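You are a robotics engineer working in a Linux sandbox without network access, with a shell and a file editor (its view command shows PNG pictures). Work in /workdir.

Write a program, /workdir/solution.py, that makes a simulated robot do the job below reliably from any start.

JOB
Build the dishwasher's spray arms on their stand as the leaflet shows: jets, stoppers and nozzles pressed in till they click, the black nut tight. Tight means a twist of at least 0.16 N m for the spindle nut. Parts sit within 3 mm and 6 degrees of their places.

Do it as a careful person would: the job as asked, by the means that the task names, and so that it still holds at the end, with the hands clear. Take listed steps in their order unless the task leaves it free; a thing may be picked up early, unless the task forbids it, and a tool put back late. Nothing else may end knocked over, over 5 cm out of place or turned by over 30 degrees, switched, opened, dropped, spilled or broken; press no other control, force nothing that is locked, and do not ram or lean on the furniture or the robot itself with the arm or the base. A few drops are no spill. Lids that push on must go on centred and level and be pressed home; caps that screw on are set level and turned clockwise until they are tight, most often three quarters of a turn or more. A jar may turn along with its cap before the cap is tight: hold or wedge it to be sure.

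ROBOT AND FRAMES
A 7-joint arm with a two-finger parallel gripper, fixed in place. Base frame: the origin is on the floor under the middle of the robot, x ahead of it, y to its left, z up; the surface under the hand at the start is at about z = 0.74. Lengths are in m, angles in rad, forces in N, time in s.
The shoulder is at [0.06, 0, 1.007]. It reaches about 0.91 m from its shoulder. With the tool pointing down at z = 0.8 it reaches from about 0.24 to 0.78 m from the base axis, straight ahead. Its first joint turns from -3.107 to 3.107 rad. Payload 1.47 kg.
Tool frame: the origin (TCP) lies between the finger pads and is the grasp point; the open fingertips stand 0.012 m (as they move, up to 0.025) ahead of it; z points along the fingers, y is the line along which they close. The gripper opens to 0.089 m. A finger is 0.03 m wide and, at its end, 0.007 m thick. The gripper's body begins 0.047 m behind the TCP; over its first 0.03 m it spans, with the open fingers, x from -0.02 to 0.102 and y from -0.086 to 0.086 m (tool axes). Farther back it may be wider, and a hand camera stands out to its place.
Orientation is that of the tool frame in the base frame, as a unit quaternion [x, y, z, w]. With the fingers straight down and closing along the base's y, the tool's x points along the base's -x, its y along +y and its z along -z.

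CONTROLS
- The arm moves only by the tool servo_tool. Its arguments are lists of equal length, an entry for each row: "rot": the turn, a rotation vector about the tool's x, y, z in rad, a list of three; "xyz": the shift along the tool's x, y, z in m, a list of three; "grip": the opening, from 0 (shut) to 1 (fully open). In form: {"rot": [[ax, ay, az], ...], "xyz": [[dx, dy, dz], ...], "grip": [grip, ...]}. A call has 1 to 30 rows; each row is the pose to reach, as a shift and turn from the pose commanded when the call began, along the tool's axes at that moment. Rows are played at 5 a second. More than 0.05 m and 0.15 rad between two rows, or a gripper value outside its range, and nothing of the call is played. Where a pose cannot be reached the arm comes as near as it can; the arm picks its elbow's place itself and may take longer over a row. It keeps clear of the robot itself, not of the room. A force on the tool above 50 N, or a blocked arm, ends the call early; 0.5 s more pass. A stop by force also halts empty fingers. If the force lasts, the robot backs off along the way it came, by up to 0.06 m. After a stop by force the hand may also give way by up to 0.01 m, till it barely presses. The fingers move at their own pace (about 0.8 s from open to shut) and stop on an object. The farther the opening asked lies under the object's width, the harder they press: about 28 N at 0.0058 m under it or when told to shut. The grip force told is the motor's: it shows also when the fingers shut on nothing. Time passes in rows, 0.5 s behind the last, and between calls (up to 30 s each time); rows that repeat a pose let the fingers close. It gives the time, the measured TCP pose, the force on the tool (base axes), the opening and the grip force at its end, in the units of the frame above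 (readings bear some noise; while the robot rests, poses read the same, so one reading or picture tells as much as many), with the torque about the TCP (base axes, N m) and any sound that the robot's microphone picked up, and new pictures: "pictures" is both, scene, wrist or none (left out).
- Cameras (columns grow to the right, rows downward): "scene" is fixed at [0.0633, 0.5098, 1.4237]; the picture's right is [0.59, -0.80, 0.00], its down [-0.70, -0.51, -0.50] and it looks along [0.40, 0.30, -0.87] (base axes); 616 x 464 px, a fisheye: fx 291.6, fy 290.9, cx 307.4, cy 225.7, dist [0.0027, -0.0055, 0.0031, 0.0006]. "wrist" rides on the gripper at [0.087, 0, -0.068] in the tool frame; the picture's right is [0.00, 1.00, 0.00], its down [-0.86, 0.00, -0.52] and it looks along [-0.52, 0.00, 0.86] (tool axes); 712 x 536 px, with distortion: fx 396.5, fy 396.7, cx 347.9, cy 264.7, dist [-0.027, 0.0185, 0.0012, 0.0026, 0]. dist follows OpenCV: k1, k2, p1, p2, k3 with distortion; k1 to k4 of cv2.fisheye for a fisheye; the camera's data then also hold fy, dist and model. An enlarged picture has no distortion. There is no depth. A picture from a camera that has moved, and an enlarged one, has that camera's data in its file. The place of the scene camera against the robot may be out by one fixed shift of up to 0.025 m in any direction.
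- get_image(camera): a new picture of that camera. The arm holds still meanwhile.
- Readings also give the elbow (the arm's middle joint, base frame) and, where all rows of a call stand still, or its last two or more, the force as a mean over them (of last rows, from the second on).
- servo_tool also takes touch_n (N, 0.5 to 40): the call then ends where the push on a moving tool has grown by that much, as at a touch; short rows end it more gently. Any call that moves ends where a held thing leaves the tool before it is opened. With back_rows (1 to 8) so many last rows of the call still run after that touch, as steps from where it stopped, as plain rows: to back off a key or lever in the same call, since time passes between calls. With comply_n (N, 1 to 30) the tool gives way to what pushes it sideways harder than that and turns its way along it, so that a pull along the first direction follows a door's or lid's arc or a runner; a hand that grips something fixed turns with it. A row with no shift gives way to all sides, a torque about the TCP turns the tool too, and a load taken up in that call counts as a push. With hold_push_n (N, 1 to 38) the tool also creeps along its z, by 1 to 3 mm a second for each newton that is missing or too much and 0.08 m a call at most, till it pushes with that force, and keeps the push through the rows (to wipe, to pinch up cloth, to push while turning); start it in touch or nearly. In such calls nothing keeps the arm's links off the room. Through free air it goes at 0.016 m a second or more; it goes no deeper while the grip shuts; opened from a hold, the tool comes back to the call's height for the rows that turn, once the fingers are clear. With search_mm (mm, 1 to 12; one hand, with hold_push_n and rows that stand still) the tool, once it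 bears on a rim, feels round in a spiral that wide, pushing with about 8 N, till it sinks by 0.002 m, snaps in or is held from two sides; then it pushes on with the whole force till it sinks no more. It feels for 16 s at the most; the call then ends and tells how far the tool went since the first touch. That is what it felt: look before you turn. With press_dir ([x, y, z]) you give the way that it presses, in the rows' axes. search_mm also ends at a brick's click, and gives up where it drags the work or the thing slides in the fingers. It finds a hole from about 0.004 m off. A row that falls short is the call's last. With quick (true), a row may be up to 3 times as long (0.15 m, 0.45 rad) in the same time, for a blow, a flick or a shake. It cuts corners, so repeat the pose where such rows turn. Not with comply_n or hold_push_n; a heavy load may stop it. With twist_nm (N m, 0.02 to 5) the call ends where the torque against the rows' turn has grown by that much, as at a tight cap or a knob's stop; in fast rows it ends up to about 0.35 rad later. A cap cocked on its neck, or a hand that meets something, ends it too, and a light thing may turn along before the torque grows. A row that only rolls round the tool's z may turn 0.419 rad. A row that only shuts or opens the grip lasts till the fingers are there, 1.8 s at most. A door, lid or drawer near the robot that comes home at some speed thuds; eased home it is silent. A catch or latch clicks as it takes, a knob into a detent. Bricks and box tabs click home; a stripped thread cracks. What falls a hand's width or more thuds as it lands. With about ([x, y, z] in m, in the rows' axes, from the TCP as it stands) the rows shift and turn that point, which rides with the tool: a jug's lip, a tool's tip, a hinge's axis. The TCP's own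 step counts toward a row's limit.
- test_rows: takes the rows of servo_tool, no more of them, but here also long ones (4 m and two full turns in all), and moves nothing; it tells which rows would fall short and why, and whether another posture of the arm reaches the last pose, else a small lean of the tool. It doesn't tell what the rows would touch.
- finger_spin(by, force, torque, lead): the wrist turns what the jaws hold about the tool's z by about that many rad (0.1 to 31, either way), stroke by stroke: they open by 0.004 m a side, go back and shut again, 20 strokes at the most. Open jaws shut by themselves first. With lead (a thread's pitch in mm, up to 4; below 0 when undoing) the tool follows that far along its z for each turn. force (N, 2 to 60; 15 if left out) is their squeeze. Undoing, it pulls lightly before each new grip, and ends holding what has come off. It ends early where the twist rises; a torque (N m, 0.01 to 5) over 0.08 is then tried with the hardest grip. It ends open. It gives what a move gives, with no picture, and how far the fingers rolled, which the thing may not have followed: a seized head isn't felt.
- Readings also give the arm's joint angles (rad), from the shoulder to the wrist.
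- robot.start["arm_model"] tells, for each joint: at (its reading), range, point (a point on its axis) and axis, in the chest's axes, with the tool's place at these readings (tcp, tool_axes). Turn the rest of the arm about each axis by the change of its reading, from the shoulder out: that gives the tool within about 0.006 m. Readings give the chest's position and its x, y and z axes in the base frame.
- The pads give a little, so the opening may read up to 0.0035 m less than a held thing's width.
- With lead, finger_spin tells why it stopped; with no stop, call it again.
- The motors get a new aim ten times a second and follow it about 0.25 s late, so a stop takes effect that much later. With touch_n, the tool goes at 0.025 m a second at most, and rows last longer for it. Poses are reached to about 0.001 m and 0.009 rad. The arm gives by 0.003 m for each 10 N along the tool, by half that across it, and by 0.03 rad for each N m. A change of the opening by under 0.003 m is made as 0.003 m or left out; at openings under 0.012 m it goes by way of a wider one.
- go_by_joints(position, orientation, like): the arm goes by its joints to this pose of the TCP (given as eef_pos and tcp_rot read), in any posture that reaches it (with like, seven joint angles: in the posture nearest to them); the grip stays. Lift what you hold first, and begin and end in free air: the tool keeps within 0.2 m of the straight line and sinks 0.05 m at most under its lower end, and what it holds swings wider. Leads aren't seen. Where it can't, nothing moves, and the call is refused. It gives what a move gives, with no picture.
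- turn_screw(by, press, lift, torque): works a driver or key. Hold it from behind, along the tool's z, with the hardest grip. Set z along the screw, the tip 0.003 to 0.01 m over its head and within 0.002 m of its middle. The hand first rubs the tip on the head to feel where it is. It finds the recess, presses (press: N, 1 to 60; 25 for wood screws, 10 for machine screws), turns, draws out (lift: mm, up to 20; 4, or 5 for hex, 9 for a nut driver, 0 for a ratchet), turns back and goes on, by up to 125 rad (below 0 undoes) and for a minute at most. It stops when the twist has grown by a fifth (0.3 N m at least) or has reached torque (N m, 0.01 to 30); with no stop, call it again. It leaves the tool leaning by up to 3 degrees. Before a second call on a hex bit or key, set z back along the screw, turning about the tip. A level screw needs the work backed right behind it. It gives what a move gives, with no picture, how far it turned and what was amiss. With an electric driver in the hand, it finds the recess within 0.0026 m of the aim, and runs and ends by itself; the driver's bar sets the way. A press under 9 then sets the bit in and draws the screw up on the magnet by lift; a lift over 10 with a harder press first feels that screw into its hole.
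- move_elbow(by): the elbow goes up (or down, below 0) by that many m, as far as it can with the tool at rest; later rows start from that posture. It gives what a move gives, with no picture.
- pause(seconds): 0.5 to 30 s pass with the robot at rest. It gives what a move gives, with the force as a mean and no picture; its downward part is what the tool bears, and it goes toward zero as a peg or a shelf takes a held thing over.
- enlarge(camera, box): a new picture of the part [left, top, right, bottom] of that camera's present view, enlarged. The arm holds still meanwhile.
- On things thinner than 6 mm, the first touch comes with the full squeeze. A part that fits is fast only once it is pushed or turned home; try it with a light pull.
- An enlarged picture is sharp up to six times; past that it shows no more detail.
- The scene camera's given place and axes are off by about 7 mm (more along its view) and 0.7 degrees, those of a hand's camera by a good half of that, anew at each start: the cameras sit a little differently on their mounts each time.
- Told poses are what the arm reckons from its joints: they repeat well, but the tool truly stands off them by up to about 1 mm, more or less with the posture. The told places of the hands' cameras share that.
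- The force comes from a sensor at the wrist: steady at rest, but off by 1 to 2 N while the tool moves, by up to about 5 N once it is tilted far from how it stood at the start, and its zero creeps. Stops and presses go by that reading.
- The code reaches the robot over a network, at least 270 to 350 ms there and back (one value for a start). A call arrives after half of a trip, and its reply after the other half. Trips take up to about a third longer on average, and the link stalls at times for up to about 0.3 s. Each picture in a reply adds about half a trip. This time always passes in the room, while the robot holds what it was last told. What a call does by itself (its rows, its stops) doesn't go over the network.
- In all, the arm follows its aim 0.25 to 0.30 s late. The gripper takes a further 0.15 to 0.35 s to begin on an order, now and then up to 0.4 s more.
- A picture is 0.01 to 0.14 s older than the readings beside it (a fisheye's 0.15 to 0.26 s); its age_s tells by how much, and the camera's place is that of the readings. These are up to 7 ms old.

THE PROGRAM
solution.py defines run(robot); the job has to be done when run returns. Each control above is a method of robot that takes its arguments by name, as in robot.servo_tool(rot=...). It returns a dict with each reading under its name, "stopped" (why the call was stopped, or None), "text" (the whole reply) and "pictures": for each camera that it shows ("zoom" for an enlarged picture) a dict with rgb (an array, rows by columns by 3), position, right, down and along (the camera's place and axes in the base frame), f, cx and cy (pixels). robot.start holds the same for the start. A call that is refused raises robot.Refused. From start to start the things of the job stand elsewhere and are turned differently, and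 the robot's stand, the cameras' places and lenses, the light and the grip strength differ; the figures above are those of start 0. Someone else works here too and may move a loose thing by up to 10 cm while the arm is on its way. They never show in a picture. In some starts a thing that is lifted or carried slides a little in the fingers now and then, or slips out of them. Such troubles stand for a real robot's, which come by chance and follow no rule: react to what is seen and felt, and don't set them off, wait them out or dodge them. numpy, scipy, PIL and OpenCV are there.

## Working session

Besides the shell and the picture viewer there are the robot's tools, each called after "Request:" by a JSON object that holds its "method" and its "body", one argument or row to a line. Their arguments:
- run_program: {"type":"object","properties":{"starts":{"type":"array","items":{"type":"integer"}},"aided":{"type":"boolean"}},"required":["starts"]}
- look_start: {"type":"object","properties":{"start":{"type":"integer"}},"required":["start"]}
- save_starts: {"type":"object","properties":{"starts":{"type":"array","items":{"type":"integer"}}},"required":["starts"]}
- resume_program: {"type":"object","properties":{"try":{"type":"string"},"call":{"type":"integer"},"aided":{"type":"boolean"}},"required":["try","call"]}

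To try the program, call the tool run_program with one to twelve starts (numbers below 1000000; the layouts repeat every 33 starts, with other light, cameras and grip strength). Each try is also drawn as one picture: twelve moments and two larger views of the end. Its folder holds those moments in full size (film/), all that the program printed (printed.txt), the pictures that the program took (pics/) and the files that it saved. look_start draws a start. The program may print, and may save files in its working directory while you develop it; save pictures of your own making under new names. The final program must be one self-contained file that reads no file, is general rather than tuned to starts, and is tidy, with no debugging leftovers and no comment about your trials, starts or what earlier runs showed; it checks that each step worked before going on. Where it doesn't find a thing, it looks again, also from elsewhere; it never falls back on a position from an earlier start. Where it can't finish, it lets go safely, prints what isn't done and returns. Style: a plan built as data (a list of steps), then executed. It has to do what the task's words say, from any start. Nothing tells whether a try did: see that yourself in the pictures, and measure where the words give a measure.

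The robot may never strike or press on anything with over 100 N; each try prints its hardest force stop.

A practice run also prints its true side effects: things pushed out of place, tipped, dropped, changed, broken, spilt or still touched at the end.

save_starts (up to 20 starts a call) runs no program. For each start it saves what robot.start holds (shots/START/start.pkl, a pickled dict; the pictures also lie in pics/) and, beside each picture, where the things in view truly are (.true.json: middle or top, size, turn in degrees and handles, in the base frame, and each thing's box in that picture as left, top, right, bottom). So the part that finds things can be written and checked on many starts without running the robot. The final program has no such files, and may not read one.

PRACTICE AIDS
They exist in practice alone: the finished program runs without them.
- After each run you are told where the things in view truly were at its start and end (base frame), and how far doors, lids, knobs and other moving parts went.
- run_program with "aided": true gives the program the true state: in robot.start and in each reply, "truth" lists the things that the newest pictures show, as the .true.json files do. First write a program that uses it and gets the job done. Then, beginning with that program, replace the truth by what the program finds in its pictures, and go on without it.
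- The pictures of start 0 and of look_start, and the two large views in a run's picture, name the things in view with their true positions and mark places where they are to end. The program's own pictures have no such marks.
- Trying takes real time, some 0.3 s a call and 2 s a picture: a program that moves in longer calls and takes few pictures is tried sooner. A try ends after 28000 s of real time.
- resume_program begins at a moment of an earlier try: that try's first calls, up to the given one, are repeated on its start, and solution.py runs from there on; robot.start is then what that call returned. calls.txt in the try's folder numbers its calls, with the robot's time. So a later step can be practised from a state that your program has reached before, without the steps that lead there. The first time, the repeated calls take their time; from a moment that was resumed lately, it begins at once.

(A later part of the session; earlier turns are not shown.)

```bash
cd /workdir/dev; python3 - <<'E'
import cv2,numpy as np
fs=['023_start0/pics/191_zoom','016_start0/pics/194_zoom','016_start0/pics/188_zoom','013_start0/pics/113_zoom','013_start0/pics/098_zoom','013_start0/pics/142_zoom']
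ims=[cv2.resize(cv2.imread(f'../runs/{f}.png'),(440,440)) for f in fs]
print([cv2.imread(f'../runs/{f}.png').shape for f in fs])
cv2.imwrite('/tmp/m.png',np.vstack([np.hstack(ims[:3]),np.hstack(ims[3:])]))
E
cat e12.py | head -50; sed -n 1,30p e4h.py
```

```text
[(539, 712, 3), (539, 712, 3), (539, 712, 3), (539, 712, 3), (539, 712, 3), (539, 712, 3)]
CAL=np.array([-0.0012,-0.0028,-0.005,0.0074,0.0039,-0.0019])
def run(robot):
    h=X(robot); S0=S+[0.0004,-0.0005,0]; h.grip=0.05/0.089
    phi=np.radians(3); yaw=np.radians(-22); a=np.array([np.cos(yaw),np.sin(yaw),0]); C=np.array([0.424,0.099,0.747])
    R=tool(yaw,-phi); tip=C-0.0115*a
    corner=R@[-0.015,0,0.0256]; low=R@[0.015,0,0.0256]
    p=tip+a*(0.0105-corner@a); p[2]=0.7408-low[2]
    h.go(p+[0,0,0.13],R); h.move(p+[0,0,0.04],grip=0.035); h.move(p,step=0.005,touch_n=4); h.say('down')
    h.move(grip=0.0); h.say('grip'); h.zoom_at(C,0.025,'grip'); h.move(p+[0,0,0.15])
    tl=R.T@(tip-p)
    R2=tool(np.radians(105),np.pi/2-phi); hole=S0-0.122*EY+[0,0,0.839]
    p2=hole-R2@tl
    q=h.a.ik(p2+[0,0,0.08],R2,[0.13,0.4,0,2.34,1.5,1.17,-2.74]); print(q); qm=(q+h.q)/2; pm,Rm,_,_=h.a.fk(qm); pm[2]=0.97; h.goj(pm,Rm,h.a.ik(pm,Rm,qm)); h.goj(p2+[0,0,0.08],R2,q); h.move(p2+[0,0,0.015]); h.show()
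    top=hole+[0,0,0.038]; d=top-h.cp
    def sc():
        r=robot.enlarge(camera='scene',box=[452,322,482,345]); P=r['pictures']['zoom']; P['tag']='sc'; h.log.append(P)
        print('    ',[(t['name'],t['centre'],t['yaw'],t['tilt']) for t in r['truth'] if 'rinse' in t['name'] and t['centre'][2]>0.76])
    def say(t): print(t,'p',(h.p-p)@EX*1e3//.1/10,(h.p-p)@EY*1e3//.1/10,(h.p-p)[2]*1e3//.1/10,'f',round(h.f@EX,1),round(h.f@EY,1),h.f[2],h.last.get('heard'),h.last['stopped'])
    for off in ([0,0],[0.7,0],[-0.7,0],[0,0.7],[0,-0.7],[0,-1.5]):
        v=V(h.zoom_at(hole+[0,0,0.015],0.025),CAL); hole,s=find_circle(v,hole,0.00505,0.012); top,s2=find_circle(v,h.cp+d,0.005,0.003)
        print('off',off,'hole',hole,s,'top',top,s2)
        p=h.cp+(hole-top)*[1,1,0]; o=0.001*(off[0]*EX+off[1]*EY)
        h.move(p+o-[0,0,0.008],step=0.004); h.move(p+o-[0,0,0.024],hold=2); say('on'); sc()
        h.move(p+o,step=0.002); h.move(p)
    h.dump()
class X(H):
    def __init__(s,robot):
        H.__init__(s,robot)
        st=pickle.load(open('/workdir/shots/0/start.pkl','rb')) if 'arm_model' not in robot.start else robot.start
        s.a=Arm(st)
    def go(s,p,R,tag=''):
        q=s.a.solve(np.array(p),R); s.goj(p,R,q); s.show(tag)
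    def tr(s,name):
        T=s.r.get_image(camera='scene').get('truth') or []
        print('  TRUTH',[(t['name'],t['centre'],t['yaw'],t['tilt']) for t in T if name in t['name'] and t['centre'][2]>0.76])
    def say(s,tag):
        r=s.last; print(tag,'p',s.p,'o',s.o,'ff',r['finger_force'],'f',s.f,'tq',r['torque'],'|',[l for l in r['text'].split('\n')[6:] if not l.startswith(('joint','chest','elbow','finger_force'))])
S=np.array([0.4522,0.3118,0.0]); EX=np.array([.7071,-.7071,0]); EY=np.array([.7071,.7071,0])
```

View /tmp/m.png

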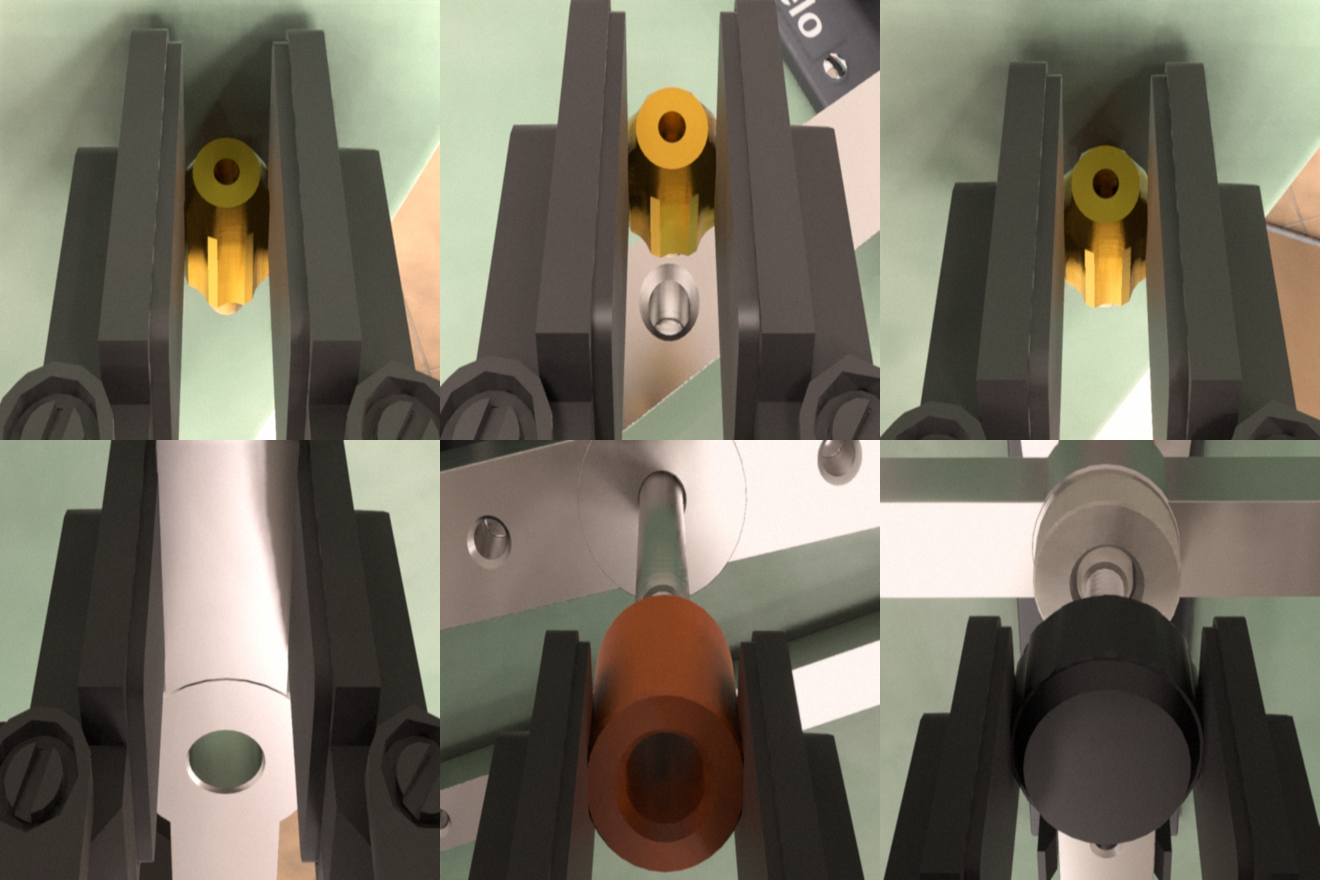

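```bash
cd /workdir; for r in 014 015; do echo "## $r"; cut -c1-420 runs/${r}_start0/printed.txt | grep -v TRUTH | tail -14; done; echo; head -12 runs/016_start0/printed.txt | cut -c1-300; grep -h -o "stopped[^']*" runs/*/printed.txt | sed 's/[0-9.]\+/N/g' | sort | uniq -c | sort -rn | head -20; cat runs/015_start0/printed.txt | grep TRUTH | tail -8 | cut -c1-200
```

```text
## 014
back p [0.4527 0.3115 0.8872] o 0.0336 ff 0.1 f [-0.4 -0.2 -0.3] tq [0.02, -0.05, -0.02] | []
turn 0 q7 -1.756 p [0.4527 0.3116 0.8774] o 0.0336 ff 0.6 f [-0.9 -0.7  0.1] tq [-0.02, -0.01, -0.01] | []
turn 1 q7 -0.878 p [0.4524 0.3117 0.8684] o 0.034 ff 0.4 f [-1.6 -0.7  0.1] tq [0.04, -0.07, -0.01] | []
turn 2 q7 0.017 p [0.4528 0.3118 0.8577] o 0.034 ff 1.0 f [-0.8  0.   0.1] tq [0.07, -0.06, -0.02] | []
turn 3 q7 0.885 p [0.4526 0.3113 0.8469] o 0.0336 ff 0.4 f [-0.1 -0.3 -0.3] tq [0.07, -0.06, -0.02] | []
turn 4 q7 1.754 p [0.4525 0.3118 0.8372] o 0.0336 ff 0.0 f [-0.2 -0.2 -0.6] tq [0.03, -0.03, -0.02] | []
turn 5 q7 2.615 p [0.4529 0.3115 0.8285] o 0.0336 ff 0.5 f [-1.6 -1.2  3.1] tq [0.05, -0.06, 0.01] | []
spin p [0.4524 0.3113 0.8287] o 0.0504 ff 0.1 f [-0.1 -0.4 -0.3] tq [0.05, -0.02, -0.01] | ['opening: 0.0504', 'fingers rolled: 12.008', 'strokes: 5']
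261.1
spin p [0.4525 0.3117 0.829 ] o 0.05 ff 0.1 f [-0.2 -0.5 -0.2] tq [0.07, -0.04, -0.02] | ['opening: 0.05', 'fingers rolled: 12.008', 'strokes: 5']
315.2
spin p [0.4523 0.3106 0.8297] o 0.0491 ff 0.0 f [ 0.1 -0.3 -0.3] tq [0.04, 0.01, -0.02] | ['opening: 0.0491', 'fingers rolled: 12.008', 'strokes: 6']
369.7
## 015
back p [0.4531 0.3116 0.8871] o 0.0328 ff 28.1 f [ 0.   0.  -0.7] tq [0.06, -0.06, -0.5] | []
turn 0 q7 -1.772 p [0.4531 0.311  0.8867] o 0.0328 ff 28.0 f [-2.2 -3.6  5.4] tq [0.02, -0.01, 0.02] | []
turn 1 q7 -0.887 p [0.4521 0.3106 0.8865] o 0.0328 ff 27.7 f [-3.7 -4.9  4.5] tq [0.07, -0.09, 0.02] | []
turn 2 q7 0.003 p [0.4517 0.311  0.8862] o 0.0328 ff 28.2 f [-4.1 -3.2  4.2] tq [-0.01, -0.06, 0.0] | []
turn 3 q7 0.892 p [0.4516 0.3117 0.886 ] o 0.0328 ff 28.1 f [-4.4 -2.2  4.3] tq [-0.06, 0.1, 0.01] | []
turn 4 q7 1.773 p [0.4521 0.3122 0.8858] o 0.0328 ff 28.1 f [-2.7 -0.6  3.4] tq [0.02, -0.01, 0.02] | []
turn 5 q7 2.658 p [0.4528 0.3119 0.8856] o 0.0328 ff 28.3 f [-2.7 -0.9  5. ] tq [-0.03, 0.06, 0.0] | []
spin p [0.4527 0.3112 0.8835] o 0.0491 ff 0.0 f [-0.1 -0.4 -0.1] tq [0.06, -0.02, -0.01] | ['opening: 0.0491', 'fingers rolled: 12.008', 'strokes: 5']
260.5
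spin p [0.452  0.3118 0.8816] o 0.0491 ff 0.1 f [ 0.  -0.5 -0.3] tq [0.07, -0.02, -0.02] | ['opening: 0.0491', 'fingers rolled: 12.008', 'strokes: 5']
313.6
spin p [0.4525 0.3113 0.88  ] o 0.0491 ff 0.0 f [-0.3 -0.4 -0.1] tq [0.05, -0.05, -0.02] | ['opening: 0.0491', 'fingers rolled: 7.959', 'strokes: 5', 'stopped: the twist at the wrist rose to the torque asked for']
363.9

[ 0.316  0.213  0.365  2.058 -0.075  0.88  -0.489]
grip p [0.4525 0.3115 0.8801] o 0.0328 ff 27.6 f [-0.2 -0.5  0.1] tq [0.06, -0.04, -0.01] | ['opening: 0.0328']
  TRUTH [('spindle nut', [0.452, 0.311, 0.859], 145.0, 0)]
tw 0 p [0.4525 0.3115 0.8801] o 0.0328 ff 28.2 f [-0.2 -0.7 -0.3] tq [0.06, -0.08, 0.25] | ['opening: 0.0328']
tw 1 p [0.4525 0.3115 0.8801] o 0.0328 ff 28.0 f [-0.1 -0.6 -0.3] tq [0.04, -0.04, 0.2] | ['opening: 0.0328']
tw 2 p [0.4525 0.3115 0.8801] o 0.0328 ff 27.8 f [-0.1 -0.5 -0.3] tq [0.03, -0.07, 0.3] | ['opening: 0.0328']
tw 3 p [0.4525 0.3117 0.8801] o 0.0332 ff 28.5 f [ 0.3 -0.5 -0.3] tq [0.05, -0.05, 0.52] | ['opening: 0.0332']
  TRUTH [('spindle nut', [0.452, 0.311, 0.858], 143.0, 0)]
 p [0.4001 0.15   1.0002] err [0.1 0.  0.2] rerr [0.     0.     0.0007] o 0.05 f [-0.3 -0.4 -0.3] q [ 0.415 -0.349  0.     2.295  0.     1.196  0.016] None
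 p [0.441  0.0921 0.8995] err [ 0.3156 -0.159   0.5407] rerr [ 0.      0.0008 -0.0025] o 0.05 f [-0.2 -0.2  0. ] q [ 0.26  -0.04  -0.08   2.265  0.122  1.096  0.501] None
down p [0.4408 0.0922 0.7691] o 0.0351 ff 0.0 f [-0.1 -0.6 -0.3] tq [0.08, 0.0, -0.06] | []
grip p [0.4407 0.0922 0.7692] o 0.0136 ff 28.3 f [-0.1 -0.5 -0.4] tq [0.07, 0.0, -0.05] | ['opening: 0.0136']
     13 stopped in row N: the force on the tool changed by as much as was asked; the commanded pose now lies on the row
      2 stopped in row N: the held thing left the tool; the commanded pose is now the measured one
      1 stopped: the twist at the wrist rose to the torque asked for
      1 stopped in row N: the force on the tool passed its limit at N N (the readings are from after the stop); the commanded pose is now the measured one
      1 stopped
  TRUTH [('spindle nut', [0.452, 0.311, 0.865], -111.0, 0)]
  TRUTH [('spindle nut', [0.452, 0.311, 0.865], -162.0, 0)]
  TRUTH [('spindle nut', [0.452, 0.311, 0.863], -129.0, 0)]
  TRUTH [('rinse arm', [0.453, 0.311, 0.831], -135.0, 0)]
  TRUTH [('spindle nut', [0.452, 0.311, 0.86], -97.0, 0)]
  TRUTH [('rinse arm', [0.453, 0.311, 0.831], -135.0, 0)]
  TRUTH [('spindle nut', [0.452, 0.311, 0.859], 145.0, 0)]
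  TRUTH [('rinse arm', [0.453, 0.311, 0.831], -135.0, 0)]
```

```bash
cd /workdir; cut -c1-330 runs/012_start0/printed.txt | tail -40; cut -c1-250 runs/024_start0/printed.txt | grep -v "^   " | tail -16
```

```text
 p [0.1362 0.4048 0.8995] err [-0.4116 -0.0617  0.09  ] rerr [-0.0007 -0.0023  0.0013] o 0.0547 f [ 0.  -0.1 -0.2] q [ 1.232 -0.145  0.047  2.435  0.356  0.812  1.611] None
down p [0.137  0.4044 0.7692] o 0.0349 ff 0.1 f [-0.1 -0.1  0. ] tq [0.02, -0.02, -0.03] | []
grip p [0.1369 0.4044 0.7695] o 0.0168 ff 28.0 f [-0.2 -0.1  0.2] tq [0.01, -0.03, -0.04] | ['opening: 0.0168']
up p [0.1364 0.4043 0.9191] o 0.0168 ff 27.8 f [-0.3  0.1 -0.4] tq [0.0, -0.02, -0.03] | []
tip in tool [-0.0242 -0.      0.0281]
 p [0.3997 0.1499 0.9999] err [-0.3 -0.1 -0.1] rerr [-0.0004  0.002  -0.0013] o 0.0168 f [ 0.   0.  -0.1] q [ 0.421 -0.351 -0.005  2.295 -0.002  1.199  0.019] None
 p [0.5109 0.2278 0.8428] err [0.6745 0.1353 0.1853] rerr [ 0.0061 -0.0014  0.0012] o 0.0168 f [ 0.  -0.3 -0.3] q [ 0.07   0.377  0.     2.372  1.812  1.196 -2.747] None
z0 p [0.5101 0.2273 0.8277] o 0.0168 ff 28.2 f [-0.2 -0.3 -0.3] tq [-0.02, -0.07, 0.0] | ['opening: 0.0168']
z1 p [0.5101 0.2274 0.8266] o 0.0168 ff 27.9 f [-0.2 -0.4 -0.2] tq [-0.03, -0.06, 0.0] | ['opening: 0.0168']
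z2 p [0.5102 0.2275 0.8256] o 0.0168 ff 28.0 f [-0.3 -0.4 -0.3] tq [-0.02, -0.07, 0.0] | ['opening: 0.0168']
z3 p [0.5103 0.2273 0.8247] o 0.0168 ff 28.5 f [-0.3 -0.4 -0.2] tq [-0.03, -0.07, 0.0] | ['opening: 0.0168']
z4 p [0.5102 0.2274 0.8238] o 0.0168 ff 28.0 f [-0.3 -0.2 -0.2] tq [-0.03, -0.07, -0.02] | ['opening: 0.0168']
z5 p [0.5101 0.2274 0.8228] o 0.0168 ff 28.2 f [-0.2 -0.2 -0.1] tq [-0.04, -0.06, 0.0] | ['opening: 0.0168']
z6 p [0.5102 0.2275 0.8218] o 0.0168 ff 27.9 f [-0.1 -0.2 -0.3] tq [-0.02, -0.06, 0.01] | ['opening: 0.0168']
z7 p [0.5103 0.2273 0.8211] o 0.0168 ff 28.2 f [-0.4 -0.1  2.2] tq [0.04, -0.08, 0.01] | ['opening: 0.0168']
z8 p [0.5105 0.2273 0.821 ] o 0.0168 ff 28.1 f [-1.3 -0.7  4.6] tq [0.06, -0.06, 0.04] | ['opening: 0.0168']
z9 p [0.5107 0.2272 0.8209] o 0.0168 ff 27.8 f [-2.1 -1.1  6.9] tq [0.08, -0.05, 0.05] | ['opening: 0.0168']
z10 p [0.5107 0.2273 0.8209] o 0.0168 ff 28.0 f [-2.5 -2.2  8.9] tq [0.11, -0.05, 0.04] | ['opening: 0.0168']
z11 p [0.5108 0.2273 0.8208] o 0.0168 ff 27.9 f [-3.8 -1.9 11. ] tq [0.17, -0.03, 0.07] | ['opening: 0.0168']
z12 p [0.5108 0.2274 0.8207] o 0.0168 ff 28.0 f [-3.8 -2.9 13. ] tq [0.19, -0.05, 0.09] | ['opening: 0.0168']
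z13 p [0.5108 0.2275 0.8206] o 0.0168 ff 27.6 f [-3.8 -2.8 13. ] tq [0.18, -0.05, 0.08] | ['opening: 0.0168']
z14 p [0.511  0.2278 0.8202] o 0.0168 ff 27.4 f [-5.2 -2.6 15.2] tq [0.23, -0.04, 0.1] | ['opening: 0.0168']
z15 p [0.5109 0.2277 0.8194] o 0.0168 ff 28.2 f [-6.1 -3.3 15.6] tq [0.3, -0.1, 0.1] | ['opening: 0.0168', 'heard: snap']
  TRUTH [('wash jet', [0.517, 0.248, 0.801], -105.0, 1)]
  TRUTH [('wash jet', [0.517, 0.248, 0.801], -105.0, 0)]
push p -0.1 -0.3 -25.0 f -0.1 -0.3 3.9000000000000004 None None
push p 0.2 0.0 -25.5 f -0.1 -0.6 5.3999999999999995 None None
push p 0.0 -0.3 -26.9 f 0.0 -1.3 7.5 None None
push p -0.1 -0.3 -27.3 f 0.0 0.8 8.700000000000001 None None
push p -0.1 -0.4 -28.4 f -0.1 -1.2 9.3 None None
push p -0.1 -0.2 -29.4 f 0.0 0.4 11.3 None None
push p -0.3 -0.1 -30.5 f -0.1 0.5 12.8 None None
push p -0.3 -0.2 -33.1 f -0.1 -1.4 10.8 snap None
```

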